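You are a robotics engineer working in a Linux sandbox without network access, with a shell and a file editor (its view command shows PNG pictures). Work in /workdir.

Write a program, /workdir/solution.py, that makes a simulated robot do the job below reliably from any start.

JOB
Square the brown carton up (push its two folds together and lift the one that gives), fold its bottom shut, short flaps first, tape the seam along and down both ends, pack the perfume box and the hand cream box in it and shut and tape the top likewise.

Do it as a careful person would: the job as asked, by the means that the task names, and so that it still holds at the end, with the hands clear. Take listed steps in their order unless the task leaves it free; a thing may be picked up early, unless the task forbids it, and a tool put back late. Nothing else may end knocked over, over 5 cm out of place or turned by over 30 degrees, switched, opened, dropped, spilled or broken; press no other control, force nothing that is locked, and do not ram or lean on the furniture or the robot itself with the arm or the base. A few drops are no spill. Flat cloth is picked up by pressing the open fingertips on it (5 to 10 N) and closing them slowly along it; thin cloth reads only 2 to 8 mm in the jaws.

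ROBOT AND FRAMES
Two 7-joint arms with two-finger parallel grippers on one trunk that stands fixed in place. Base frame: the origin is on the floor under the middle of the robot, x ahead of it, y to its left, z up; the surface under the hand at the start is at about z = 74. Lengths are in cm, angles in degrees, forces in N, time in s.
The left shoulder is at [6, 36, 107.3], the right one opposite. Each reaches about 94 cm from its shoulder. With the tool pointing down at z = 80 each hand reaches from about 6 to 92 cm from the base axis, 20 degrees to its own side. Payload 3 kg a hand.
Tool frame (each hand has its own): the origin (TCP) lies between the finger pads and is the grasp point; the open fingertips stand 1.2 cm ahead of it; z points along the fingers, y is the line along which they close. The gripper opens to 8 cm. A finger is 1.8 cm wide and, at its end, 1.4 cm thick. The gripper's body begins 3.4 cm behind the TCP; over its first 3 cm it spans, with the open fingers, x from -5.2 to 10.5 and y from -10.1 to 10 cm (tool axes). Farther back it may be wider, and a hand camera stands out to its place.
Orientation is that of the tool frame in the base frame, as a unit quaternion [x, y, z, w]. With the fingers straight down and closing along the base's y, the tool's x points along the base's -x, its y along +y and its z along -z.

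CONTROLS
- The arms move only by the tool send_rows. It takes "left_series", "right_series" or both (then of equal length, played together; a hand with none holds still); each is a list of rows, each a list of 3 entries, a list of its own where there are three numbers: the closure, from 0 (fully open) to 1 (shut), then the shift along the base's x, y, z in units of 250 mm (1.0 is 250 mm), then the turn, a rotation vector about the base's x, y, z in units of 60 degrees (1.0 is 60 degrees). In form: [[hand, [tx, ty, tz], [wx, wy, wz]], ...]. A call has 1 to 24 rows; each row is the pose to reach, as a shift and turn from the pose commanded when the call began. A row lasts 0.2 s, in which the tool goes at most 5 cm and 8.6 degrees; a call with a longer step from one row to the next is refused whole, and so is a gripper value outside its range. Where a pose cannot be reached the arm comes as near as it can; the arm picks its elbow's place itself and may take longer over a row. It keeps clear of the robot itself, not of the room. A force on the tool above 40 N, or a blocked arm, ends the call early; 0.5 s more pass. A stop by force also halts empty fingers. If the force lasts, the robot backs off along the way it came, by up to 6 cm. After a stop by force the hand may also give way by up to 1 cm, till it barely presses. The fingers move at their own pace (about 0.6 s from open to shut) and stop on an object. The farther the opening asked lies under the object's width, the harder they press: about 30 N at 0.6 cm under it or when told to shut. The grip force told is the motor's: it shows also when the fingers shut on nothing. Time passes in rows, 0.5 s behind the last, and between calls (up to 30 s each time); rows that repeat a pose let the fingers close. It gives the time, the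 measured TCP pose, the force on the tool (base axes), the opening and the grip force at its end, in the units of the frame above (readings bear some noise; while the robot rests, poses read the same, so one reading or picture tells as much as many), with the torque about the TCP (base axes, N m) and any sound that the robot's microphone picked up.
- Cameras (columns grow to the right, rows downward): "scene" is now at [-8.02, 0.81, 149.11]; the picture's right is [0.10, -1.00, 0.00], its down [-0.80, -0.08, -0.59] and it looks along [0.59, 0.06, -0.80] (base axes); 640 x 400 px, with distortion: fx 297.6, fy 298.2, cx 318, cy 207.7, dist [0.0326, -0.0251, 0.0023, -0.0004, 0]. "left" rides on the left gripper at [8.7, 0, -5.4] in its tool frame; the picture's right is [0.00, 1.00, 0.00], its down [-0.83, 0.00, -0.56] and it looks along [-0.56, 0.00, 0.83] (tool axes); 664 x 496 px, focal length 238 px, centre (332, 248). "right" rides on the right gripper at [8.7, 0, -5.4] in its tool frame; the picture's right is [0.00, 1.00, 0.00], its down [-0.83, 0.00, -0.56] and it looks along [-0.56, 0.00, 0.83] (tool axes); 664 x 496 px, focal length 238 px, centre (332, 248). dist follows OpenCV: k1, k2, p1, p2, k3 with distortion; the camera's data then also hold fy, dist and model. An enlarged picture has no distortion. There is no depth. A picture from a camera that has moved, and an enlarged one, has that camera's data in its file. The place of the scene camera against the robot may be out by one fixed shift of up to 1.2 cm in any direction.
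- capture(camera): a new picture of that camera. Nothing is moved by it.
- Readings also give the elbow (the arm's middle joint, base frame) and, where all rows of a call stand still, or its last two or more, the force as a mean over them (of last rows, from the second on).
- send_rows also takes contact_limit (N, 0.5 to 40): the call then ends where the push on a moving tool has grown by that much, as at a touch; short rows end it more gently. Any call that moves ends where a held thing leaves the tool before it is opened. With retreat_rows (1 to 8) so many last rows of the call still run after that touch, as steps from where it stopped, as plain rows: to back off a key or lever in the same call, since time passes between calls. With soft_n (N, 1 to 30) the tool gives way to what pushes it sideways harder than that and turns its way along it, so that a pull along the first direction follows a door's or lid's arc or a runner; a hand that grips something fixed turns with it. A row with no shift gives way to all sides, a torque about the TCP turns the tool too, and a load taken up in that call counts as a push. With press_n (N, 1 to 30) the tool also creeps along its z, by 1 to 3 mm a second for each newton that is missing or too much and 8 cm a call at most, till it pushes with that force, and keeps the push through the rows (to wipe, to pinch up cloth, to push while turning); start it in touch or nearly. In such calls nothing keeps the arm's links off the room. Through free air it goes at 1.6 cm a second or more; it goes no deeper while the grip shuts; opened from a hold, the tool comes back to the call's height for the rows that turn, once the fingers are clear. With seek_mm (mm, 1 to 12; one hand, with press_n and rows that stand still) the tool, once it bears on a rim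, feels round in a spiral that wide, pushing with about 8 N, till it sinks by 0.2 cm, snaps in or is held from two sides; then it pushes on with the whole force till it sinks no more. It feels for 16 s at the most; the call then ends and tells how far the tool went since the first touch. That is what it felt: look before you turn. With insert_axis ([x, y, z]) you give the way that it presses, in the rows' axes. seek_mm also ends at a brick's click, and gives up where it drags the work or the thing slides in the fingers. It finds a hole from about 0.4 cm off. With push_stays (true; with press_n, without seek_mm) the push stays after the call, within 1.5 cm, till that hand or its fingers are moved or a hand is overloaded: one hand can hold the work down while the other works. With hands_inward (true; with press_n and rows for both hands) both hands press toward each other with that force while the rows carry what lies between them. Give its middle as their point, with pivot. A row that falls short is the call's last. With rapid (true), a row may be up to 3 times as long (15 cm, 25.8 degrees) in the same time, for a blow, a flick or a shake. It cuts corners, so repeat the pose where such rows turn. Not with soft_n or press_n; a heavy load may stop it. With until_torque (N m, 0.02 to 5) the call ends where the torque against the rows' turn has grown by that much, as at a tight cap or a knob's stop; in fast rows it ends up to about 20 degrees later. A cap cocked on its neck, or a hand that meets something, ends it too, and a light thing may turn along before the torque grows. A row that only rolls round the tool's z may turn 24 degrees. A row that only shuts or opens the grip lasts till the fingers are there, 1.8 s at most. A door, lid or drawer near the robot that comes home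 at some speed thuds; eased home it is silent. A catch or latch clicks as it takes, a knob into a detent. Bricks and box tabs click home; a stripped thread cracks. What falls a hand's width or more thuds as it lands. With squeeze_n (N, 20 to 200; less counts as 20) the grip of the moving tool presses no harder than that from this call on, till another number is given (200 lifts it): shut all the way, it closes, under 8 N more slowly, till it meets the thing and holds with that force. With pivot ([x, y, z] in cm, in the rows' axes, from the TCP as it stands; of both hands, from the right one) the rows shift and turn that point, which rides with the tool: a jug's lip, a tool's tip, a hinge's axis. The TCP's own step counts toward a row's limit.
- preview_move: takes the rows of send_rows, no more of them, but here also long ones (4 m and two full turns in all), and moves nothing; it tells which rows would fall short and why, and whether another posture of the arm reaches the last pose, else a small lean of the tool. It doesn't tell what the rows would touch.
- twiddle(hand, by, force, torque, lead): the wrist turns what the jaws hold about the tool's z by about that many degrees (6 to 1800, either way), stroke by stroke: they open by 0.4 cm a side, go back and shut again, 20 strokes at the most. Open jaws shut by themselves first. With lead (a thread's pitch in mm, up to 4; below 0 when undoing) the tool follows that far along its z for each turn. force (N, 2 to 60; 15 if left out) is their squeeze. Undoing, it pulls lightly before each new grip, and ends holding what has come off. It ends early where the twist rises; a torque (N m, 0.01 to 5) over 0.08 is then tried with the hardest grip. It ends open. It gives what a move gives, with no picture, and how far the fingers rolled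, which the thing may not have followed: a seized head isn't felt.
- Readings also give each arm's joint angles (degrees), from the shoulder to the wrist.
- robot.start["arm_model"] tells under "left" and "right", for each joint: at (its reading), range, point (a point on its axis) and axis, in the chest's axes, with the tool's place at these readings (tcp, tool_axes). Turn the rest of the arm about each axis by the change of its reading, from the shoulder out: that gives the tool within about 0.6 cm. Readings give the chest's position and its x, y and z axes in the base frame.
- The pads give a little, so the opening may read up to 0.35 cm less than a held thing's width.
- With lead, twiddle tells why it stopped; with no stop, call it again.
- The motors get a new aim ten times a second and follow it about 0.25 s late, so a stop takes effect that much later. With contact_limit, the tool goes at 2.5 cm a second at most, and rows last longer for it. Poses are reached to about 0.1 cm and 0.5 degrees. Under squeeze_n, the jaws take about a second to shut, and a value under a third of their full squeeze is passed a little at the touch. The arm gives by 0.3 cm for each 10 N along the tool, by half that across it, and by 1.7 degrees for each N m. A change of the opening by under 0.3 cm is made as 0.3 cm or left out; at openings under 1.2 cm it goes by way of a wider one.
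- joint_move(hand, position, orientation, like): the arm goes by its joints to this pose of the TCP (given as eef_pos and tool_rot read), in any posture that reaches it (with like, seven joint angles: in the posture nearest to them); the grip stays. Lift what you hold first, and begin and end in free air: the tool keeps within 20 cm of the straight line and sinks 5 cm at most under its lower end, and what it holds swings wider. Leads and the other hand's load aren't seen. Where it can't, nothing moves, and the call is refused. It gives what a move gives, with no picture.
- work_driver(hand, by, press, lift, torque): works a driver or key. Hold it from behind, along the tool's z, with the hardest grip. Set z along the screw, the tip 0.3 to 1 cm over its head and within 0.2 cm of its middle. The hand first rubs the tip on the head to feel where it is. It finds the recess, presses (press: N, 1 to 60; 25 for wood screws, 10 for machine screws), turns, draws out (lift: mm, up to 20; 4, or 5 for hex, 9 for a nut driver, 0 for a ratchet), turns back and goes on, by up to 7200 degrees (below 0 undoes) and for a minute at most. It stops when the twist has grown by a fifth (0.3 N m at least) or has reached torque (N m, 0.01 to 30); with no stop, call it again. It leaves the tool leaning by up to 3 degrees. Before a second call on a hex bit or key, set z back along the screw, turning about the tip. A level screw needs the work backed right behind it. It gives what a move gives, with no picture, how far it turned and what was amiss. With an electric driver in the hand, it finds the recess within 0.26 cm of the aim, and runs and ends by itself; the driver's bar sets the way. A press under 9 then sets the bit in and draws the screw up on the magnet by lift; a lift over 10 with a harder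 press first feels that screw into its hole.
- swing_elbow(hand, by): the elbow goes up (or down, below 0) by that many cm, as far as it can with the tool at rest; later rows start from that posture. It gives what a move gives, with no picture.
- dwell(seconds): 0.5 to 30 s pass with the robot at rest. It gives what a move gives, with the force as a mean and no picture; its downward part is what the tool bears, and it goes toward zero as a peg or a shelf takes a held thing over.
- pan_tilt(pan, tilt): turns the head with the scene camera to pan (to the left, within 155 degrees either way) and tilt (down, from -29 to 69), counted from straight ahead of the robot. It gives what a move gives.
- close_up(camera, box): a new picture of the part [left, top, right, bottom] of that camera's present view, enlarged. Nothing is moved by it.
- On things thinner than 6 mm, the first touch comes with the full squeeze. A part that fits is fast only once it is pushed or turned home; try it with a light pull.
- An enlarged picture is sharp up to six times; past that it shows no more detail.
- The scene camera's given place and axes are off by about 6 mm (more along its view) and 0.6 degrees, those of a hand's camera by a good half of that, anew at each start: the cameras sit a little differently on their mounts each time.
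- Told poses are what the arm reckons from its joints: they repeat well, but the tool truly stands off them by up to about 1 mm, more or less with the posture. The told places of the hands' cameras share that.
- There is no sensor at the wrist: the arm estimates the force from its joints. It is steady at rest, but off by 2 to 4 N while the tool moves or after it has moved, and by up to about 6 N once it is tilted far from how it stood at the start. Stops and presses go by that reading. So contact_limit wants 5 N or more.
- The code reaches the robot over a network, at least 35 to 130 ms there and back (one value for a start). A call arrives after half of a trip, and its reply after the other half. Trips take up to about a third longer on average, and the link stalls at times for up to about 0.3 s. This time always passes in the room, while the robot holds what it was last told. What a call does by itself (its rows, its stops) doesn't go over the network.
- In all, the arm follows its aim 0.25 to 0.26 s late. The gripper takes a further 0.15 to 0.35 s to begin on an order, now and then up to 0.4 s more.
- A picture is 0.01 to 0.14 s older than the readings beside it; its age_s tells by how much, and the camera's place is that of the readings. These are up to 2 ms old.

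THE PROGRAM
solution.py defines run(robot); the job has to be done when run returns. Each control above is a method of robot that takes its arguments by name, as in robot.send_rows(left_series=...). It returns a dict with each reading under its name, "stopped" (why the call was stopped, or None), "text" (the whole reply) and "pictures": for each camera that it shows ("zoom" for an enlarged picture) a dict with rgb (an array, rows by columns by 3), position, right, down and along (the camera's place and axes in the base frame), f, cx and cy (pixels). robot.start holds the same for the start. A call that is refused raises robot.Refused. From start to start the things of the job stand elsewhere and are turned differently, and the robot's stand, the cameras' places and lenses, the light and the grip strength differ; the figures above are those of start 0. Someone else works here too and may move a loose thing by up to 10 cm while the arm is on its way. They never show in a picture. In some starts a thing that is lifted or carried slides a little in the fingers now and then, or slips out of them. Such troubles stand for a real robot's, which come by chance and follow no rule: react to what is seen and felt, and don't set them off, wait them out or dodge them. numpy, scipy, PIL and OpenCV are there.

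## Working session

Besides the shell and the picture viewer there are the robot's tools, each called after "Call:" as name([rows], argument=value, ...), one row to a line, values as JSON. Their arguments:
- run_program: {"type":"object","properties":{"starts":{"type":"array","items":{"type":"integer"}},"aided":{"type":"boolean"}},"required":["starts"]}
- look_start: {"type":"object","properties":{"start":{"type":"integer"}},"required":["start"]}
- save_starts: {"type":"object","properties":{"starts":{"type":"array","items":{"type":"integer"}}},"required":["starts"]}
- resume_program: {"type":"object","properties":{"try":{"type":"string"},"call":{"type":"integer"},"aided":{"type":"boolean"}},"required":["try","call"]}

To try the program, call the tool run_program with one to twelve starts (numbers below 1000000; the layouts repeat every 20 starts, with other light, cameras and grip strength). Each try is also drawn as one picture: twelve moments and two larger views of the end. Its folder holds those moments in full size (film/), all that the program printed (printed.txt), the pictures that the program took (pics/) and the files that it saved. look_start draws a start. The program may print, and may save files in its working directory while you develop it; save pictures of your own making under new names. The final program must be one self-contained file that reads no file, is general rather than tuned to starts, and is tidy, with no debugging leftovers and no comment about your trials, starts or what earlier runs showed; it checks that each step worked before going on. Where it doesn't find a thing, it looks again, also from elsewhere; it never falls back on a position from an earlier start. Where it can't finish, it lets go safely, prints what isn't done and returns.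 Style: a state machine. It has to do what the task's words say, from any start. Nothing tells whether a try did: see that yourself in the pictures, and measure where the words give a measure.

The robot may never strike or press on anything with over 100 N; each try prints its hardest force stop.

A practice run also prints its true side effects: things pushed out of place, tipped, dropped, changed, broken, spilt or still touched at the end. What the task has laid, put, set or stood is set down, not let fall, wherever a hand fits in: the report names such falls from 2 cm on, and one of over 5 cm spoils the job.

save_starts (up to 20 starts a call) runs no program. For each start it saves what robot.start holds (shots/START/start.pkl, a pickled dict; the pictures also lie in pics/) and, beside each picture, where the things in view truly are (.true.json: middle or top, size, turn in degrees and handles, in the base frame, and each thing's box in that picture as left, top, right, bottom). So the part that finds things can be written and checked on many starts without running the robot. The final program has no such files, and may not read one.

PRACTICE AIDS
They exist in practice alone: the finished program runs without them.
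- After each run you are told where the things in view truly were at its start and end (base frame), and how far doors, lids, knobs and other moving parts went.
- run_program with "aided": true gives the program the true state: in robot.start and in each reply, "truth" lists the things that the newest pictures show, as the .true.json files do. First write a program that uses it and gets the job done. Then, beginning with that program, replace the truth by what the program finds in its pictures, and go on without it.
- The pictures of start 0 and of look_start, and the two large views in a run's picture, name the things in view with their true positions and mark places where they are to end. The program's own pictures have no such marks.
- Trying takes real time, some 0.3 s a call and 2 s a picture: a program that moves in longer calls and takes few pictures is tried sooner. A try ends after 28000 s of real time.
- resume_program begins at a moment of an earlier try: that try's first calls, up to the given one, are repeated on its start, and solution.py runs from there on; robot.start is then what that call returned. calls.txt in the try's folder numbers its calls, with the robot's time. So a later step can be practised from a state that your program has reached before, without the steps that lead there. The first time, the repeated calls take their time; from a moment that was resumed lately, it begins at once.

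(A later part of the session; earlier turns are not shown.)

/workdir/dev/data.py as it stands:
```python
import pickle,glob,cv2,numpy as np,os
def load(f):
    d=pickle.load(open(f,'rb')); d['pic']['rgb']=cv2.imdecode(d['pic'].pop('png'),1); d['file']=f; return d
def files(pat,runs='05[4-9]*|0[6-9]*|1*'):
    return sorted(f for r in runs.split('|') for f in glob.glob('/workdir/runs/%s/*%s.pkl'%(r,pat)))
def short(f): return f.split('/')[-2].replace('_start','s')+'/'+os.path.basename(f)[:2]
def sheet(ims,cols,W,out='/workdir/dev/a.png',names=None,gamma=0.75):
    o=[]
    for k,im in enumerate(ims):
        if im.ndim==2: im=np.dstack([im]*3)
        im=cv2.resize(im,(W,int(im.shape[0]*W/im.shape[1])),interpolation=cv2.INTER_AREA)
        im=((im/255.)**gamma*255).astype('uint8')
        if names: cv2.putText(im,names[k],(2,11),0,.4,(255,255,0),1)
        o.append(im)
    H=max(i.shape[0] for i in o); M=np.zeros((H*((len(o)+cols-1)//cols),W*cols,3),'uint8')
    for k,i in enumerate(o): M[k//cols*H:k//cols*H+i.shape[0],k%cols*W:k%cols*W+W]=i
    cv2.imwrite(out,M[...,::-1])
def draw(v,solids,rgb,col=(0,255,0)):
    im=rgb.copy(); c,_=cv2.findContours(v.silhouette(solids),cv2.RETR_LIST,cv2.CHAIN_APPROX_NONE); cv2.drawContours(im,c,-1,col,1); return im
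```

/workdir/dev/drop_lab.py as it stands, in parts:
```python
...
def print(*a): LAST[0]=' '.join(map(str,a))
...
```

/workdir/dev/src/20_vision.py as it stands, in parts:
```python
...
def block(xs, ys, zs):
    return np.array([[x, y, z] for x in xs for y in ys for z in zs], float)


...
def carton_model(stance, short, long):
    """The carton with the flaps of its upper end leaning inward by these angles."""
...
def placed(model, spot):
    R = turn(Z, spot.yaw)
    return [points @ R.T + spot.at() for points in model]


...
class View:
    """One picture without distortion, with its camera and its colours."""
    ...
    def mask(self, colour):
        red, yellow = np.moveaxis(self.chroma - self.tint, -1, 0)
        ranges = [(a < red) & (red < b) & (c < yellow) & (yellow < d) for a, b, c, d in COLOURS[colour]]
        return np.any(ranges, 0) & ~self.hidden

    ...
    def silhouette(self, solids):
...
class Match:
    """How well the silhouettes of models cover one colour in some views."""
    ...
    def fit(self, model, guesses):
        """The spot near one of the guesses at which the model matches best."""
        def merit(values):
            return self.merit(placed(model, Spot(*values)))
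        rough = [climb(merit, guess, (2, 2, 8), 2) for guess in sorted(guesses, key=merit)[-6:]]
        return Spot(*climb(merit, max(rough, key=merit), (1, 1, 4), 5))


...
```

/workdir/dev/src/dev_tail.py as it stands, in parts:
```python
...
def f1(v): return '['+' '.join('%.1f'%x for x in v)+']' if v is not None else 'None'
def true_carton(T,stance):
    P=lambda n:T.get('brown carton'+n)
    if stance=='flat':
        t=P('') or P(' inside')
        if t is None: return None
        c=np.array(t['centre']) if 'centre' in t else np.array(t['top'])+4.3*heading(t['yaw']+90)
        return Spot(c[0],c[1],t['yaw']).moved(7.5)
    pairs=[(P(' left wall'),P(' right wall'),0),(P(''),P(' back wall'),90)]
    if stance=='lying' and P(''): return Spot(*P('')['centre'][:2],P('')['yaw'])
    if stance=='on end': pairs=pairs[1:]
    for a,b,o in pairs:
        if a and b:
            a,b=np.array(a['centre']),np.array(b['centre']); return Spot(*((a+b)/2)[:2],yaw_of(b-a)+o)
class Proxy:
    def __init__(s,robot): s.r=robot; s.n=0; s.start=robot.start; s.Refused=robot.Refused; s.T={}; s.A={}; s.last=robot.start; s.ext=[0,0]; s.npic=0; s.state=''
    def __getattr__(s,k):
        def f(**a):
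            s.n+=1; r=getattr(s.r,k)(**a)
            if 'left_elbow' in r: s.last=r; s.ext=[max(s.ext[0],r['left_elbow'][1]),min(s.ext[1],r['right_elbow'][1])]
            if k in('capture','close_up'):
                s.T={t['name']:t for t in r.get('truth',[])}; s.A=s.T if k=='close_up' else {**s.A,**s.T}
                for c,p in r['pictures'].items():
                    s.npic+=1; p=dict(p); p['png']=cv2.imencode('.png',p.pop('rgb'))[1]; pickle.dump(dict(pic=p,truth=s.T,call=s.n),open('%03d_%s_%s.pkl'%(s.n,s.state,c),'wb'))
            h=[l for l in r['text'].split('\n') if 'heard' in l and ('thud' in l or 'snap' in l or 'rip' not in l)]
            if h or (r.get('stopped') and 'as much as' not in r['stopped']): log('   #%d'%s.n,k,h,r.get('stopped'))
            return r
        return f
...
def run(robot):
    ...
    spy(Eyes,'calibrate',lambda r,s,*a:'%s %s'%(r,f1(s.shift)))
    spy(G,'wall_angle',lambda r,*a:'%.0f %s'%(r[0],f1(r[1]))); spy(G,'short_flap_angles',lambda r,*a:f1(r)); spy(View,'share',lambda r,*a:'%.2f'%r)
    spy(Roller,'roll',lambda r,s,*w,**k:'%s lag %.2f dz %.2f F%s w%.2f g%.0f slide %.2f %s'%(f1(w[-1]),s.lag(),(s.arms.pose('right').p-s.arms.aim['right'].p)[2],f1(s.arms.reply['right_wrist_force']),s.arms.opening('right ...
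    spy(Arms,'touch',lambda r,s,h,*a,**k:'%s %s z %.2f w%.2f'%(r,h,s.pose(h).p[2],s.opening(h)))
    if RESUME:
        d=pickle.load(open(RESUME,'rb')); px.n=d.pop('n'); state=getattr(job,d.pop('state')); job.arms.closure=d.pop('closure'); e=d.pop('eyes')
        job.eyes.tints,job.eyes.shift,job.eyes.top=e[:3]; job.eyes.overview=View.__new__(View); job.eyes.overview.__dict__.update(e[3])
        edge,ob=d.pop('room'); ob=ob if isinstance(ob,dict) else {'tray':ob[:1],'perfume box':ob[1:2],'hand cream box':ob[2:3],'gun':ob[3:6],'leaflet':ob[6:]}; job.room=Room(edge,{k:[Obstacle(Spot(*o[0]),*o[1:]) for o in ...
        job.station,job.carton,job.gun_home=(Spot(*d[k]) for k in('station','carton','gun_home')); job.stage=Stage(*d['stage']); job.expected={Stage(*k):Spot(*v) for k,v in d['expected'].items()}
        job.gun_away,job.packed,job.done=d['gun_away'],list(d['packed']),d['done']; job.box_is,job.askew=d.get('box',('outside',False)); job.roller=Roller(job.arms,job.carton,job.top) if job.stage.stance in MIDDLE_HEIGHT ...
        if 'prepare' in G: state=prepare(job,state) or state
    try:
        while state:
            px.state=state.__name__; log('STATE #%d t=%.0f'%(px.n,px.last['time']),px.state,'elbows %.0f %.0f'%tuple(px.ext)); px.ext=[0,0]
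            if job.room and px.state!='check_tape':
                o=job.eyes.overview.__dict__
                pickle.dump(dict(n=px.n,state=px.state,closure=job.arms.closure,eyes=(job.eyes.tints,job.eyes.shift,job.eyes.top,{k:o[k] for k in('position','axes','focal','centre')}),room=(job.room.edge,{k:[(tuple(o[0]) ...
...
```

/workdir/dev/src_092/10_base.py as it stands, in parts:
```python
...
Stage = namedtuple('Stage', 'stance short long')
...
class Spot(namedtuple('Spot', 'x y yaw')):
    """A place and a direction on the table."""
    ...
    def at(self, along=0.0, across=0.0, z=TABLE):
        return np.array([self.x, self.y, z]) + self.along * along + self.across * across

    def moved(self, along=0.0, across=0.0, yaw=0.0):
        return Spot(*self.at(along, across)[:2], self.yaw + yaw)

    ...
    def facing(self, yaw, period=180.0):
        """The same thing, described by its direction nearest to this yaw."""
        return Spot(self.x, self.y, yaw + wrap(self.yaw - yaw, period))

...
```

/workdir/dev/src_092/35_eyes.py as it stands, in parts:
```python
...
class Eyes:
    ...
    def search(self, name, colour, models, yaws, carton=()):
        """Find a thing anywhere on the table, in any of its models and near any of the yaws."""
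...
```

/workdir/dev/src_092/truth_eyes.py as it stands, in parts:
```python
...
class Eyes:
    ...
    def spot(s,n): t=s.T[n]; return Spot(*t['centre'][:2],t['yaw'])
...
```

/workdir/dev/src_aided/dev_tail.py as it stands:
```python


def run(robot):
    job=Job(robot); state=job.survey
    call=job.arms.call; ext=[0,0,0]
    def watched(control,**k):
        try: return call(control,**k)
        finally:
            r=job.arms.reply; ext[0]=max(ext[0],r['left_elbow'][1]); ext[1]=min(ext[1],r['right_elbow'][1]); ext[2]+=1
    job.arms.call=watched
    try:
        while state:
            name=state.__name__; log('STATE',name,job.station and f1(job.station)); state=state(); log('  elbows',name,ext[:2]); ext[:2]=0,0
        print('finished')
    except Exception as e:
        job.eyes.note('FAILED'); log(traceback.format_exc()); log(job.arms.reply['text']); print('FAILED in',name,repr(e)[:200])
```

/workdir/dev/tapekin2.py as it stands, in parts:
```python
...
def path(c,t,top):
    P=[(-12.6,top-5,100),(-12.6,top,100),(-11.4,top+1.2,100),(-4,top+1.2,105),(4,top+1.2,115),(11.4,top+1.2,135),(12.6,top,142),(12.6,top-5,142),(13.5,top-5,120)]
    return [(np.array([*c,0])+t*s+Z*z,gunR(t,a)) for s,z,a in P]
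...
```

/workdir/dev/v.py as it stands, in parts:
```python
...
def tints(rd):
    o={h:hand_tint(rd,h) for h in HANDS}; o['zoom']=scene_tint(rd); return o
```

```bash
cd /workdir && sed -n 74,92p runs/093_start104/log.txt | cut -c1-260; ls runs/093_start104/*.pkl | tail -12; ls runs/093_start103/*.pkl | sed -n 18,50p; cat dev/show3.py; cat dev/tails.py
```

```text
STATE #173 t=394 turn_onto_bottom elbows 35 -41
STATE #179 t=410 inspect elbows 31 -38
    jury {'on end': [238, 193, 213], 'upright': [272, 258, 305]}
    carton ('upright', 0, 0) [55.2 -12.9 192.0] planned [55.5 -13.0 195.0] err(al 0.08 ac -0.08 yaw -3.5) Kw=91 lw=89 (0.6s)
STATE #185 t=417 open_top elbows 34 -38
STATE #193 t=441 inspect elbows 32 -35
    carton ('upright', 0, 0) [55.6 -13.8 246.5] planned [55.5 -13.0 245.0] err(al 0.14 ac 0.31 yaw 1.1) Ktf=-50 Kw=91 ftf=-49 lbf=92 lw=89 (0.3s)
STATE #197 t=450 open_top elbows 34 -35
STATE #205 t=472 inspect elbows 30 -37
    carton ('upright', 0, 0) [55.4 -13.7 246.0] planned [55.5 -13.0 245.0] err(al 0.18 ac 0.05 yaw 0.6) Ktf=-53 Kw=91 ftf=-52 lbf=92 lw=89 (0.3s)
STATE #209 t=480 open_top elbows 31 -36
STATE #217 t=504 inspect elbows 30 -37
    carton ('upright', 0, 0) [55.4 -13.7 246.0] planned [55.5 -13.0 245.0] err(al 0.18 ac 0.05 yaw 0.6) Ktf=-55 Kw=91 ftf=-54 lbf=92 lw=89 (0.3s)
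STATE #221 t=512 open_top elbows 31 -36
STATE #229 t=537 inspect elbows 30 -37
    carton ('upright', 0, 0) [55.4 -13.8 246.5] planned [55.5 -13.0 245.0] err(al 0.21 ac 0.13 yaw 1.1) Ktf=-56 Kw=91 ftf=-55 lbf=92 lw=89 (0.3s)
STATE #233 t=544 open_top elbows 31 -36
STATE #233 t=544 give_up elbows 0 0
STATE #240 t=552 report elbows 31 -32
runs/093_start104/156_inspect_zoom.pkl
runs/093_start104/159_check_tape_right.pkl
runs/093_start104/171_inspect_zoom.pkl
runs/093_start104/172_inspect_left.pkl
runs/093_start104/173_inspect_right.pkl
runs/093_start104/183_inspect_zoom.pkl
runs/093_start104/184_inspect_left.pkl
runs/093_start104/185_inspect_right.pkl
runs/093_start104/197_inspect_zoom.pkl
runs/093_start104/209_inspect_zoom.pkl
runs/093_start104/221_inspect_zoom.pkl
runs/093_start104/233_inspect_zoom.pkl
runs/093_start103/021_survey_zoom.pkl
runs/093_start103/023_place_flat_left.pkl
runs/093_start103/024_place_flat_right.pkl
runs/093_start103/029_place_flat_left.pkl
runs/093_start103/030_place_flat_right.pkl
runs/093_start103/033_square_left.pkl
runs/093_start103/034_square_right.pkl
runs/093_start103/049_inspect_zoom.pkl
runs/093_start103/050_inspect_left.pkl
runs/093_start103/051_inspect_right.pkl
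runs/093_start103/061_stand_up_zoom.pkl
runs/093_start103/062_stand_up_left.pkl
runs/093_start103/063_stand_up_right.pkl
runs/093_start103/072_inspect_zoom.pkl
runs/093_start103/084_inspect_zoom.pkl
runs/093_start103/085_take_gun_zoom.pkl
runs/093_start103/086_take_gun_left.pkl
runs/093_start103/087_take_gun_right.pkl
runs/093_start103/089_take_gun_right.pkl
runs/093_start103/129_return_gun_right.pkl
runs/093_start103/133_inspect_zoom.pkl
runs/093_start103/136_check_tape_right.pkl
runs/093_start103/139_take_gun_zoom.pkl
runs/093_start103/140_take_gun_left.pkl
runs/093_start103/141_take_gun_right.pkl
runs/093_start103/143_take_gun_right.pkl
runs/093_start103/184_return_gun_right.pkl
runs/093_start103/188_inspect_zoom.pkl
runs/093_start103/191_check_tape_right.pkl
runs/093_start103/194_take_gun_zoom.pkl
runs/093_start103/195_take_gun_left.pkl
runs/093_start103/196_take_gun_right.pkl
runs/093_start103/198_take_gun_right.pkl
exec(open('/workdir/dev/gun_test.py').read().split("if __name__")[0])
def triple(rd,state,k):
    fs=sorted(glob.glob(rd+'/*%s*.pkl'%state),key=lambda f:int(os.path.basename(f).split('_')[0])); L=[i for i,f in enumerate(fs) if f.endswith('left.pkl')][k]
    return {f.split('_')[-1][:-4].replace('zoom','scene'):load(f) for f in fs[L-1:L+2]}
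if sys.argv[0].endswith('show3.py'):
    D=triple('/workdir/runs/'+sys.argv[1],sys.argv[2],int(sys.argv[3])); s=D['scene']['pic']['rgb']
    sheet([s[80:320,190:510]]+[D[h]['pic']['rgb'] for h in HANDS],3,480)
    for d in D.values(): print(d['call'],{n:(t['centre'],t['yaw'],t.get('tilt'),t.get('handles')) for n,t in d['truth'].items() if 'carton' not in n and 'tray' not in n})
import sys; sys.path.insert(0,'/workdir/dev')
from data import *
ims=[];names=[]
for r in sys.argv[1:]:
  for d in sorted(glob.glob('/workdir/runs/'+r)):
    al=sorted(glob.glob(d+'/*.pkl'))
    for i,f in enumerate(al):
        if f.endswith('right.pkl') and ('check_tape' in f or 'probe' in f and i==len(al)-1):
            z=[g for g in al[:i] if g.endswith('zoom.pkl')][-1]; im=load(z)['pic']['rgb']; h,w=im.shape[:2]; k=min(h,w)*0.33
            ims+=[cv2.resize(im[int(h/2-k*.8):int(h/2+k*1.0),int(w/2-k):int(w/2+k)],(200,180)),cv2.resize(load(f)['pic']['rgb'][190:390,225:445],(200,180))]; names+=[d[-11:].replace('start','')+' '+os.path.basename(f)[:3],'']
sheet(ims,min(len(ims),8),150 if len(ims)>4 else 250,names=names,gamma=.65)
```

```bash
cd /workdir && awk '/STATE.*fold_long/{c++} c>=1' runs/093_start118/log.txt | cut -c1-330 | head -64
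```

```text
STATE #84 t=154 fold_long_flaps elbows 0 0
STATE #92 t=178 inspect elbows 39 -37
    carton ('bottom up', 92, 50) [56.3 -13.3 204.5] planned [55.5 -13.0 205.0] err(al -0.92 ac 0.43 yaw -0.1) Kbf=50 Kw=91 fbf=50 lbf=94 rbf=94 rw=89 (0.3s)
STATE #96 t=184 take_gun elbows 42 -35
    gun 0 [45.8 -54.7 343.8] TRUE [45.5, -54.6, 76.9] yaw -17.0 tilt 0 h [[36.1, -53.6, 76.9]] (6.4s)
    from_hands gun [45.6 -54.7 343.2] guess [45.8 -54.7 343.8] err(al 0.17 ac -0.10 yaw 0.2) (0.1s)
STATE #104 t=206 tape elbows 31 -50
    roll [-13.9 -6.3 90.0] lag -0.15 dz -0.03 F[-3.6 1.1 -0.7] w2.18 g35 slide 0.00 0 (0.0s)
    touch False right z 93.51 w2.18 (0.0s)
    roll [-13.6 -8.1 90.0] lag -0.00 dz -0.04 F[-1.9 1.7 -2.1] w2.18 g35 slide 0.00 0 (0.0s)
    roll [-11.0 -8.1 86.0] lag -0.43 dz 0.03 F[-0.5 3.1 -1.9] w2.18 g35 slide 0.00 0 (0.0s)
    roll [-9.1 -1.8 86.0] lag -0.83 dz 0.04 F[3.0 3.8 -2.8] w2.34 g35 slide 0.00 1 (0.0s)
    roll [-10.1 2.8 98.0] lag -0.12 dz -0.04 F[-1.7 2.3 -1.9] w2.18 g35 slide 0.00 1 (0.0s)
    touch True right z 110.06 w2.18 (0.0s)
    roll [-5.0 1.1 98.0] lag -0.99 dz 0.47 F[3.1 3.7 7.8] w2.61 g35 slide -0.76 0 (0.0s)
   #120 send_rows ['heard: snap'] None
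    roll [9.0 0.9 130.0] lag 0.05 dz -0.03 F[-2.3 1.7 -1.6] w2.18 g36 slide -0.76 0 (0.0s)
   #127 send_rows [] stopped in row 9 (right hand): the force on the tool passed its limit at 47 N (the readings are from after the stop); the commanded pose is now the measured one
   TROUBLE l [61.7 -10.7 87.6] e[0.0 0.0 0.0] F[1.4 -3.1 1.8] w8.00 g0 J[13,51,37,80,-33,59,57] | r [30.7 -25.2 101.0] e[0.0 0.0 0.0] F[0.2 3.4 2.7] w2.18 g35 J[-28,-5,11,155,52,108,-46]
time: 282.5
left_eef_pos: [61.73, -10.68, 87.61]
left_tool_rot: [-0.001, 1.0, 0.0, 0.002]
left_wrist_force: [1.4, -3.1, 1.8]
left_ft_torque: [0.3, -0.04, 0.09]
left_grip_width: 8.0
left_gripper_force: 0.0
left_joint angles: [13.1, 51.3, 36.8, 80.2, -33.1, 59.3, 56.7]
left_elbow: [32.91, 24.61, 121.91]
right_eef_pos: [30.66, -25.23, 101.03]
right_tool_rot: [-0.014, 0.719, 0.636, -0.279]
right_wrist
STATE #127 t=282 recover elbows 31 -38
    touch True right z 76.91 w2.18 (0.0s)
STATE #139 t=313 inspect elbows 33 -49
    carton ('bottom up', 92, 90) [32.9 -24.4 205.0] planned [56.3 -13.3 205.0] err(al -0.18 ac 0.18 yaw -1.3) Kbf=90 Kw=91 fbf=90 lbf=93 lw=89 rbf=94 rw=89 (0.4s)
STATE #143 t=315 fetch_gun elbows 31 -32
    gun 0 [47.3 -55.0 344.5] TRUE [47.0, -55.0, 76.9] yaw -16.0 tilt 0 h [[37.6, -54.0, 76.9]] (6.9s)
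STATE #146 t=315 check_tape elbows 0 0
    share 0.05 (0.0s)
    share 0.00 (0.0s)
    share 1.00 (0.0s)
STATE #151 t=336 take_gun elbows 31 -39
STATE #151 t=336 set_carton elbows 0 0
   TROUBLE l [45.0 26.0 110.0] e[0.0 0.0 0.0] F[0.3 -0.6 3.0] w8.00 g0 J[-8,-35,22,148,12,55,4] | r [28.0 -35.6 108.1] e[0.0 0.0 0.0] F[1.5 0.9 0.0] w8.00 g0 J[-48,-99,28,174,46,95,-59]
time: 338.6
left_eef_pos: [44.99, 26.0, 109.98]
left_tool_rot: [0.001, 0.996, 0.002, 0.087]
left_wrist_force: [0.3, -0.6, 3.0]
left_ft_torque: [-0.1, -0.08, -0.07]
left_grip_width: 8.0
left_gripper_force: 0.2
left_joint angles: [-8.3, -34.9, 21.7, 148.3, 12.4, 55.3, 4.5]
left_elbow: [-5.2, 31.3, 137.59]
right_eef_pos: [28.01, -35.56, 108.1]
right_tool_rot: [-0.138, 0.975, 0.031, 0.168]
right_wrist
STATE #152 t=339 recover elbows 31 -9
STATE #156 t=344 inspect elbows 31 -32
    carton ('bottom up', 92, 90) [33.2 -24.2 205.8] planned [32.9 -24.4 205.0] err(al -0.51 ac 0.07 yaw -0.6) Kbf=90 Kw=91 fbf=90 lbf=93 lw=89 rbf=94 rw=89 (0.2s)
STATE #160 t=346 check_tape elbows 31 -32
    share 0.05 (0.0s)
    share 0.00 (0.0s)
    share 1.00 (0.0s)
STATE #165 t=360 take_gun elbows 31 -39
```

```bash
cd /workdir && cat dev/data.py | head -40; python3 - <<'E'
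import sys; sys.path.insert(0,'/workdir/dev')
from data import *
fs=['runs/093_start104/197_inspect_zoom.pkl','runs/093_start103/133_inspect_zoom.pkl','runs/093_start103/188_inspect_zoom.pkl']+sorted(glob.glob('runs/093_start103/24*_inspect_zoom.pkl'))[:1]+['runs/093_start118/096_inspect_zoom.pkl']+sorted(glob.glob('runs/093_start118/14*_inspect_zoom.pkl'))[:1]
ims=[load(f)['pic']['rgb'] for f in fs]
sheet(ims,3,480,names=[f[9:] for f in fs],gamma=.75)
E
```

```text
import pickle,glob,cv2,numpy as np,os
def load(f):
    d=pickle.load(open(f,'rb')); d['pic']['rgb']=cv2.imdecode(d['pic'].pop('png'),1); d['file']=f; return d
def files(pat,runs='05[4-9]*|0[6-9]*|1*'):
    return sorted(f for r in runs.split('|') for f in glob.glob('/workdir/runs/%s/*%s.pkl'%(r,pat)))
def short(f): return f.split('/')[-2].replace('_start','s')+'/'+os.path.basename(f)[:2]
def sheet(ims,cols,W,out='/workdir/dev/a.png',names=None,gamma=0.75):
    o=[]
    for k,im in enumerate(ims):
        if im.ndim==2: im=np.dstack([im]*3)
        im=cv2.resize(im,(W,int(im.shape[0]*W/im.shape[1])),interpolation=cv2.INTER_AREA)
        im=((im/255.)**gamma*255).astype('uint8')
        if names: cv2.putText(im,names[k],(2,11),0,.4,(255,255,0),1)
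        o.append(im)
    H=max(i.shape[0] for i in o); M=np.zeros((H*((len(o)+cols-1)//cols),W*cols,3),'uint8')
    for k,i in enumerate(o): M[k//cols*H:k//cols*H+i.shape[0],k%cols*W:k%cols*W+W]=i
    cv2.imwrite(out,M[...,::-1])
def draw(v,solids,rgb,col=(0,255,0)):
    im=rgb.copy(); c,_=cv2.findContours(v.silhouette(solids),cv2.RETR_LIST,cv2.CHAIN_APPROX_NONE); cv2.drawContours(im,c,-1,col,1); return im
```

View /workdir/dev/a.png

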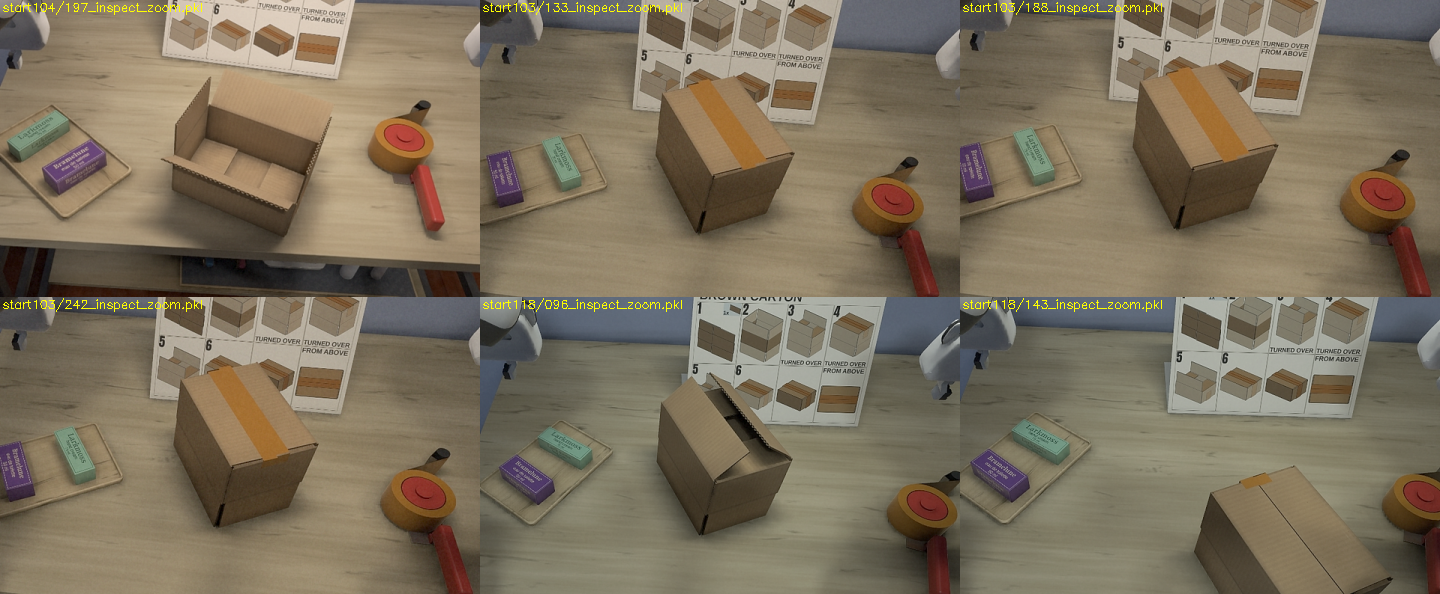

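```bash
cd /workdir && python3 - <<'E'
import sys; sys.path.insert(0,'/workdir/dev'); sys.path.insert(0,'/workdir')
from data import *
fs=['runs/093_start103/133_inspect_zoom.pkl','runs/093_start103/242_inspect_zoom.pkl']
fs+=[sorted(glob.glob('runs/093_start103/*_inspect_zoom.pkl'),key=lambda f:int(os.path.basename(f).split('_')[0]))[-1]]
fs+=sorted(glob.glob('runs/093_start100/13*_inspect_zoom.pkl'))[:1]
ims=[]
for f in fs:
    im=load(f)['pic']['rgb']; h,w=im.shape[:2]; print(f,im.shape); ims.append(im[int(h*.35):int(h*.85),int(w*.35):int(w*.72)])
sheet(ims,4,360,names=[f[9:] for f in fs],gamma=.5)
E
```

```text
runs/093_start103/133_inspect_zoom.pkl (397, 640, 3)
runs/093_start103/242_inspect_zoom.pkl (397, 640, 3)
runs/093_start103/401_inspect_zoom.pkl (397, 640, 3)
runs/093_start100/139_inspect_zoom.pkl (397, 640, 3)
```

View /workdir/dev/a.png

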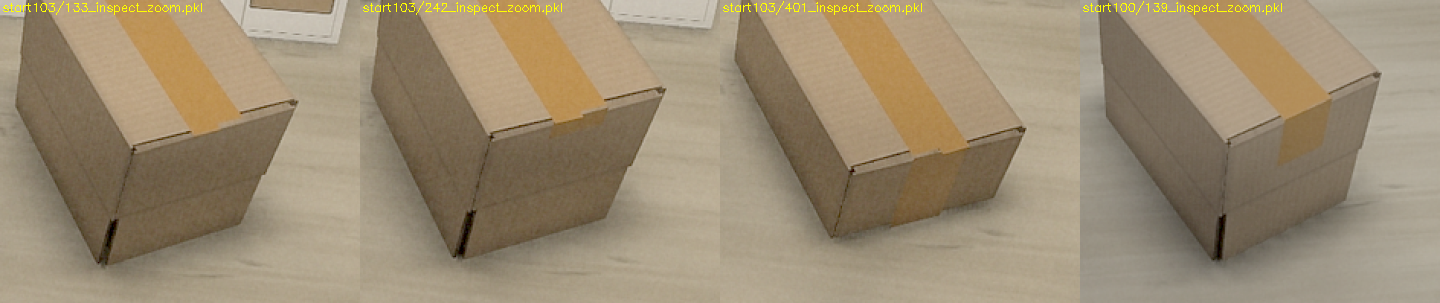

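```bash
cd /workdir && ls dev/*.py | tr '\n' ' '; echo; ls -d runs/0[6-9]*_start* | wc -l; ls runs/*/S*_inspect.st | wc -l; grep -h "^    carton (" runs/08[0-9]*/log.txt runs/09*/log.txt | python3 -c "
import sys,re,collections,numpy as np
D=collections.defaultdict(list)
for l in sys.stdin:
    m=re.search(r'carton (\(.*?\)).*err\(al (\S+) ac (\S+) yaw (\S+)\)',l)
    if m: D[m[1]].append([float(m[i]) for i in (2,3,4)])
for k,v in D.items():
    v=np.array(v); print(k,len(v),'mean',v.mean(0).round(2),'sd',v.std(0).round(2),'min',v.min(0),'max',v.max(0))
"; cat dev/ed.py
```

```text
dev/abort_lab.py dev/climb_lab.py dev/coll.py dev/data.py dev/drop_lab.py dev/ed.py dev/farwall.py dev/grip_room.py dev/gun_all.py dev/gun_one.py dev/gun_test.py dev/kin.py dev/layouts.py dev/lib0.py dev/margins.py dev/mont.py dev/once_lab.py dev/plate_lab.py dev/rect.py dev/show3.py dev/slip_lab.py dev/steps.py dev/survey.py dev/t1.py dev/t2.py dev/t3.py dev/t4.py dev/tails.py dev/tape_lab.py dev/tape_room.py dev/tapekin.py dev/tapekin2.py dev/tapekin3.py dev/toptail_lab.py dev/v.py dev/x.py 
74
494
('bottom up', 92, 50) 78 mean [ 0.01 -0.14 -1.63] sd [0.24 0.18 1.5 ] min [-0.92 -0.83 -7.6 ] max [0.44 0.43 2.4 ]
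('flat', 2, 0) 4 mean [0.33 0.02 1.45] sd [0.   0.03 0.36] min [ 0.32 -0.03  1.  ] max [0.33 0.03 1.8 ]
('lying', 90, 0) 22 mean [-0.17  0.18 -0.57] sd [0.33 0.32 1.24] min [-0.66 -0.33 -3.  ] max [0.82 0.78 2.  ]
('bottom up', 0, 0) 22 mean [0.23 0.28 0.35] sd [0.26 0.33 1.35] min [-0.28 -0.46 -2.2 ] max [0.78 1.15 2.6 ]
('bottom up', 92, 0) 22 mean [-0.02 -0.07  0.32] sd [0.16 0.23 1.08] min [-0.34 -0.42 -1.6 ] max [0.27 0.77 2.9 ]
('bottom up', 92, 90) 36 mean [-0.26 -0.13 -2.46] sd [0.29 0.2  2.16] min [-0.75 -0.69 -7.6 ] max [0.4  0.18 1.6 ]
('on end', 0, 0) 21 mean [ 0.03 -0.05 -1.61] sd [0.44 0.17 0.87] min [-0.61 -0.45 -3.2 ] max [ 1.01  0.26 -0.1 ]
('upright', 0, 0) 20 mean [ 0.12 -0.18  0.01] sd [0.21 0.25 1.5 ] min [-0.43 -0.63 -3.5 ] max [0.54 0.31 2.1 ]
('upright', 0, -50) 38 mean [ 0.03 -0.26  0.53] sd [0.14 0.28 1.08] min [-0.23 -0.98 -0.9 ] max [0.34 0.08 3.1 ]
('upright', 92, -50) 12 mean [ 0.06 -0.28  0.58] sd [0.16 0.31 1.22] min [-0.28 -0.95 -0.9 ] max [0.39 0.02 3.1 ]
('upright', 92, 50) 16 mean [ 0.27 -0.29  0.05] sd [0.21 0.21 1.79] min [-0.11 -0.79 -2.9 ] max [0.66 0.08 2.5 ]
('upright', 92, 90) 16 mean [ 0.11 -0.3  -0.28] sd [0.2  0.22 1.53] min [-0.4  -0.74 -3.1 ] max [0.5  0.08 1.9 ]
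B,V,P,E,R,J,T=['/workdir/dev/src/%s.py'%n for n in ('10_base','20_vision','30_poses','35_eyes','38_roller','40_job','dev_tail')]
def sub(f,a,b,n=1):
    s=open(f).read(); assert a in s,(f,a); open(f,'w').write(s.replace(a,b,n))
def between(f,a,b,new):
    s=open(f).read(); i=s.index(a); j=s.index(b,i); open(f,'w').write(s[:i]+new+s[j:])
```

```bash
cd /workdir && cat > dev/carton_all.py <<'E'
"""offline: every inspect of the aided runs"""
import sys,re; sys.path.insert(0,'/workdir/dev')
from data import *
from multiprocessing import Pool
for n in ('10_base','20_vision','30_poses','35_eyes'): exec(open('/workdir/dev/src/%s.py'%n).read())
exec('def true_carton'+open('/workdir/dev/src/dev_tail.py').read().split('def true_carton')[1].split('class Proxy')[0])
num=lambda f:int(os.path.basename(f).lstrip('S').split('_')[0])
def cases(runs='07[5-9]*|08*|09*|1*'):
    out=[]
    for r in runs.split('|'):
      for rd in sorted(glob.glob('/workdir/runs/'+r)):
        P=sorted(glob.glob(rd+'/*.pkl'),key=num)
        for st in sorted(glob.glob(rd+'/S*_inspect.st'),key=num):
            z=[i for i,f in enumerate(P) if num(f)>num(st) and f.endswith('inspect_zoom.pkl')]
            if not z or num(P[z[0]])>num(st)+6: continue
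            i=z[0]; hands=[f for f in P[i+1:i+4] if f.endswith(('left.pkl','right.pkl')) and num(f)<=num(P[i])+3 and re.search('inspect|take_gun|_pack_',f)][:2]
            out.append((st,P[i],hands if len(hands)==2 else []))
    return out
def setup(c):
    st,z,hands=c; d=pickle.load(open(st,'rb')); tints,shift,top,_=d['eyes']; Z0=load(z); T=dict(Z0['truth'])
    if not T: return None
    views=[View(Z0['pic'],tints['scene'],shift)]; rgbs=[Z0['pic']['rgb']]
    for f in hands:
        h=load(f); views.append(View(h['pic'],tints[f.split('_')[-1][:-4]])); rgbs.append(h['pic']['rgb']); T={**h['truth'],**T}
    ob=d['room'][1]; lf=(ob['leaflet'] if isinstance(ob,dict) else ob[6:]); leaflet=Spot(*lf[0][0]).moved(-8) if lf else None
    return dict(views=views,rgbs=rgbs,T=T,leaflet=leaflet,expected={Stage(*k):Spot(*v) for k,v in d['expected'].items()},name=st.split('/')[-2].replace('_start','s')+'/%d'%num(st),top=top)
def error(s,stage,spot):
    t=true_carton(s['T'],stage.stance)
    if not t: return None
    t=t.facing(spot.yaw); d=spot.at()-t.at(); return [d@spot.along,d@spot.across,spot.yaw-t.yaw]
def table(rows):
    import collections; D=collections.defaultdict(list)
    for k,e,n in rows:
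        if e: D[k].append(e+[n])
    for k in sorted(D):
        v=np.array([x[:3] for x in D[k]]); w=D[k][np.argmax((np.abs(v)/[.5,.5,3]).max(1))]
        print('%-44s %3d mean %5.2f %5.2f %5.1f sd %.2f %.2f %.1f max %.2f %.2f %.1f %s'%(k,len(v),*v.mean(0),*v.std(0),*np.abs(v).max(0),w[3]))
E
python3 - <<'E'
exec(open('/workdir/dev/carton_all.py').read())
C=cases(); print(len(C),sum(bool(c[2]) for c in C))
for c in C:
    if '093_start103' in c[0] and c[2] and 'take_gun' in c[2][0]:
        s=setup(c); print(s['name'],s['leaflet'],s['T'].get('carton leaflet')); break
stage=list(s['expected'])[-1]; t=true_carton(s['T'],stage.stance).facing(205); print(stage,t)
ims=[draw(v,placed(carton_model(*stage),t),im) for v,im in zip(s['views'],s['rgbs'])]
ims+=[(v.mask('carton')*255+v.mask('wood')*70).astype('uint8') for v in s['views']]
sheet(ims,3,500)
E
nproc
```

```text
344 138
093s103/80 Spot(x=np.float64(76.5), y=np.float64(-15.25), yaw=0.0) None
Stage(stance='bottom up', short=92, long=50) Spot(x=np.float64(55.849999999999994), y=np.float64(-12.899999999999999), yaw=207.56720750091563)
2
```

View /workdir/dev/a.png

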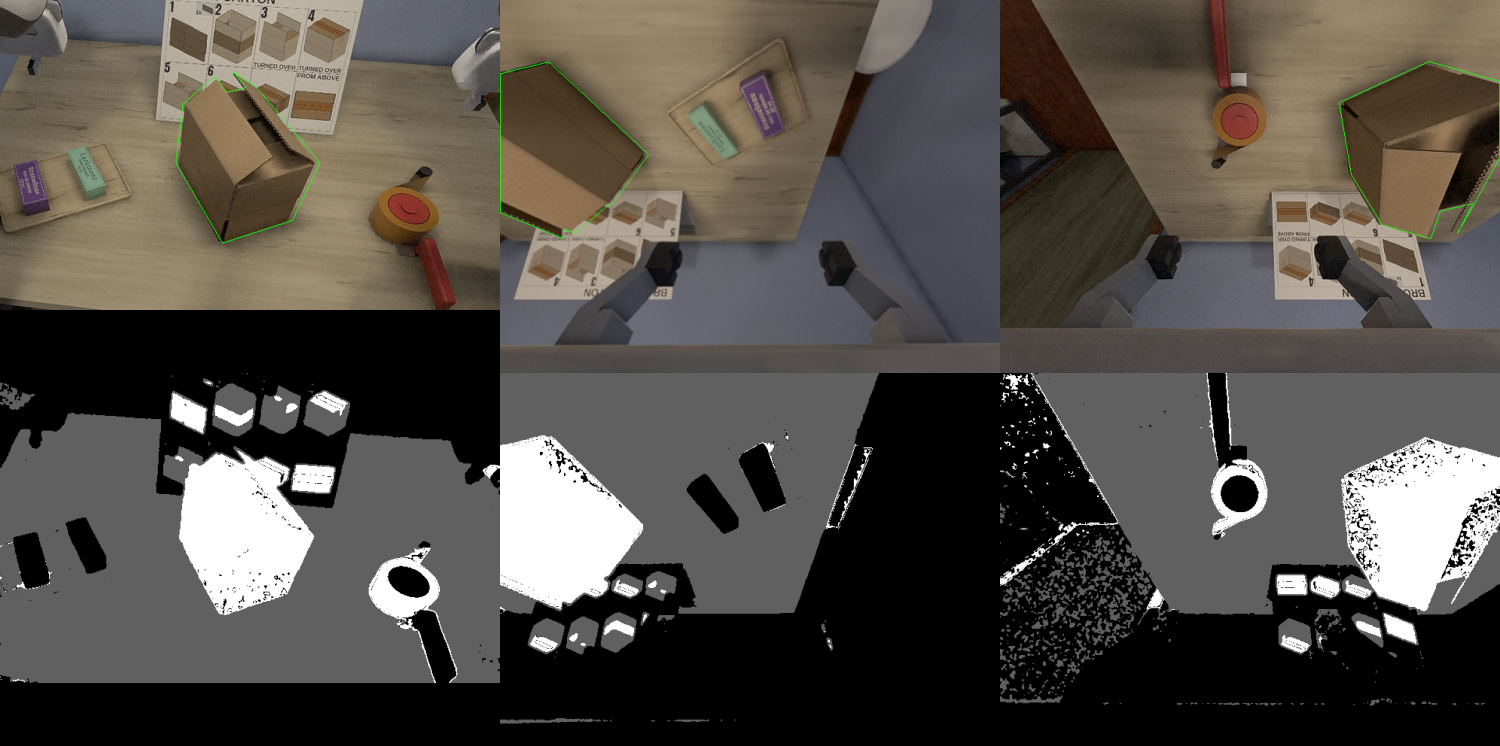

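```bash
cd /workdir && cat > dev/t5.py <<'E'
exec(open('/workdir/dev/carton_all.py').read())
import copy
def hide(v,leaflet):
    v=copy.copy(v)
    if leaflet:
        s=placed([np.vstack([block([0],(-21,21),[0]),block([8],(-21,21),[26])])],leaflet)
        v.hidden=(v.silhouette(s)>0)&v.mask('carton')
    return v
def job(c):
    s=setup(c)
    if not s: return []
    stage,plan=list(s['expected'].items())[-1]
    if stage.stance in('flat',): return []
    V=s['views']; H=[hide(v,s['leaflet']) for v in V]; out=[]
    for tag,vs in (('A scene',V[:1]),('B scene hid',H[:1]),('C all',V),('D all hid',H),('E hands',V[1:]),('F hands hid',H[1:])):
        spot=Match(vs,'carton').fit(carton_model(*stage),[plan])
        out.append(('%s %s'%(tuple(stage),tag),error(s,stage,spot),s['name']))
    return out
C=[c for c in cases() if c[2]]
with Pool(2) as p: R=sum(p.map(job,C),[])
table(R)
E
time python3 dev/t5.py
```

```text
('bottom up', 92, 50) A scene                 24 mean -0.08 -0.17  -1.9 sd 0.31 0.26 2.0 max 0.92 0.83 7.6 093s103/80
('bottom up', 92, 50) B scene hid             24 mean -0.06 -0.18  -1.9 sd 0.28 0.25 1.8 max 0.98 0.83 4.8 093s118/92
('bottom up', 92, 50) C all                   24 mean -0.11  0.10  -0.2 sd 0.20 0.21 1.7 max 0.42 0.54 2.9 092s6/80
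('bottom up', 92, 50) D all hid               24 mean -0.08  0.10  -0.2 sd 0.18 0.20 1.7 max 0.39 0.50 2.9 081s18/79
('bottom up', 92, 50) E hands                 24 mean -0.13  0.29   0.8 sd 0.27 0.34 2.1 max 0.74 1.00 6.4 080s4/202
('bottom up', 92, 50) F hands hid             24 mean -0.09  0.28   0.8 sd 0.28 0.31 2.4 max 0.68 0.97 6.4 080s4/202
('lying', 90, 0) A scene                      22 mean -0.17  0.35  -0.6 sd 0.33 0.80 1.2 max 0.84 3.71 3.0 093s118/54
('lying', 90, 0) B scene hid                  22 mean -0.17  0.35  -0.4 sd 0.32 0.80 1.3 max 0.84 3.71 3.0 093s118/54
('lying', 90, 0) C all                        22 mean  0.06  0.09  -0.2 sd 0.25 0.25 0.6 max 0.71 0.54 1.5 093s118/54
('lying', 90, 0) D all hid                    22 mean  0.06  0.08  -0.2 sd 0.25 0.25 0.7 max 0.71 0.54 1.5 093s118/54
('lying', 90, 0) E hands                      22 mean  0.19 -0.01  -0.2 sd 0.33 0.28 1.0 max 0.79 0.53 2.2 093s118/54
('lying', 90, 0) F hands hid                  22 mean  0.19 -0.01  -0.1 sd 0.33 0.28 1.0 max 0.79 0.53 2.2 093s118/54
('on end', 0, 0) A scene                      17 mean  0.16 -0.07  -1.6 sd 0.38 0.18 0.9 max 1.01 0.45 3.2 092s1/155
('on end', 0, 0) B scene hid                  17 mean  0.22 -0.07  -1.7 sd 0.35 0.17 0.9 max 1.01 0.45 3.4 092s1/155
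('on end', 0, 0) C all                        17 mean  0.03  0.05  -0.6 sd 0.19 0.17 0.7 max 0.55 0.46 2.2 093s100/150
('on end', 0, 0) D all hid                    17 mean  0.08  0.07  -0.8 sd 0.20 0.19 0.8 max 0.62 0.57 2.7 093s100/150
('on end', 0, 0) E hands                      17 mean  0.05  0.28   0.8 sd 0.25 0.34 2.4 max 0.49 1.14 7.4 093s102/150
('on end', 0, 0) F hands hid                  17 mean  0.06  0.28   1.1 sd 0.26 0.36 2.1 max 0.55 1.19 7.4 093s102/150
('upright', 0, -50) A scene                   26 mean  0.03 -0.25   0.5 sd 0.14 0.28 1.1 max 0.34 0.96 3.1 081s13/170
('upright', 0, -50) B scene hid               26 mean  0.04 -0.28   0.6 sd 0.14 0.27 1.1 max 0.34 0.96 3.1 081s13/170
('upright', 0, -50) C all                     26 mean -0.01 -0.04   0.4 sd 0.14 0.17 1.0 max 0.31 0.38 2.6 093s103/279
('upright', 0, -50) D all hid                 26 mean  0.00 -0.08   0.5 sd 0.15 0.13 1.0 max 0.31 0.29 2.6 093s103/301
('upright', 0, -50) E hands                   26 mean -0.09  0.09   0.2 sd 0.29 0.23 1.0 max 0.80 0.51 2.1 093s107/174
('upright', 0, -50) F hands hid               26 mean -0.10  0.05   0.3 sd 0.27 0.22 1.0 max 0.80 0.60 2.6 093s107/174
('upright', 0, 0) A scene                     20 mean  0.00  0.02  -1.5 sd 0.30 0.60 2.9 max 0.59 1.26 7.2 084s12/255
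('upright', 0, 0) B scene hid                 20 mean  0.13 -0.02  -1.5 sd 0.21 0.52 2.8 max 0.54 1.13 6.6 084s12/231
('upright', 0, 0) C all                       20 mean  0.12  0.07  -0.6 sd 0.35 0.25 2.5 max 0.82 0.87 5.6 084s12/231
('upright', 0, 0) D all hid                   20 mean  0.16  0.05  -0.7 sd 0.40 0.25 2.4 max 0.92 0.89 5.6 084s12/231
('upright', 0, 0) E hands                     20 mean  0.17  0.22   0.9 sd 0.46 0.36 2.3 max 1.04 0.89 8.1 084s12/231
('upright', 0, 0) F hands hid                 20 mean  0.21  0.25   0.7 sd 0.53 0.34 1.3 max 1.35 0.89 3.1 084s12/231
('upright', 92, 50) A scene                   15 mean  0.25 -0.29   0.2 sd 0.19 0.22 1.8 max 0.55 0.79 2.9 081s17/230
('upright', 92, 50) B scene hid               15 mean  0.24 -0.28   0.2 sd 0.19 0.22 1.8 max 0.55 0.79 2.9 081s17/230
('upright', 92, 50) C all                     15 mean  0.01  0.06   1.3 sd 0.17 0.20 1.7 max 0.40 0.56 3.8 092s6/238
('upright', 92, 50) D all hid                 15 mean  0.01  0.06   1.3 sd 0.17 0.20 1.7 max 0.40 0.56 3.8 092s6/238
('upright', 92, 50) E hands                   15 mean -0.04  0.32   1.6 sd 0.30 0.36 1.5 max 0.64 0.87 4.0 081s18/228
('upright', 92, 50) F hands hid               15 mean -0.04  0.32   1.6 sd 0.30 0.36 1.5 max 0.64 0.87 4.0 081s18/228
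real	0m51.966s
user	1m38.078s
sys	0m1.577s
```

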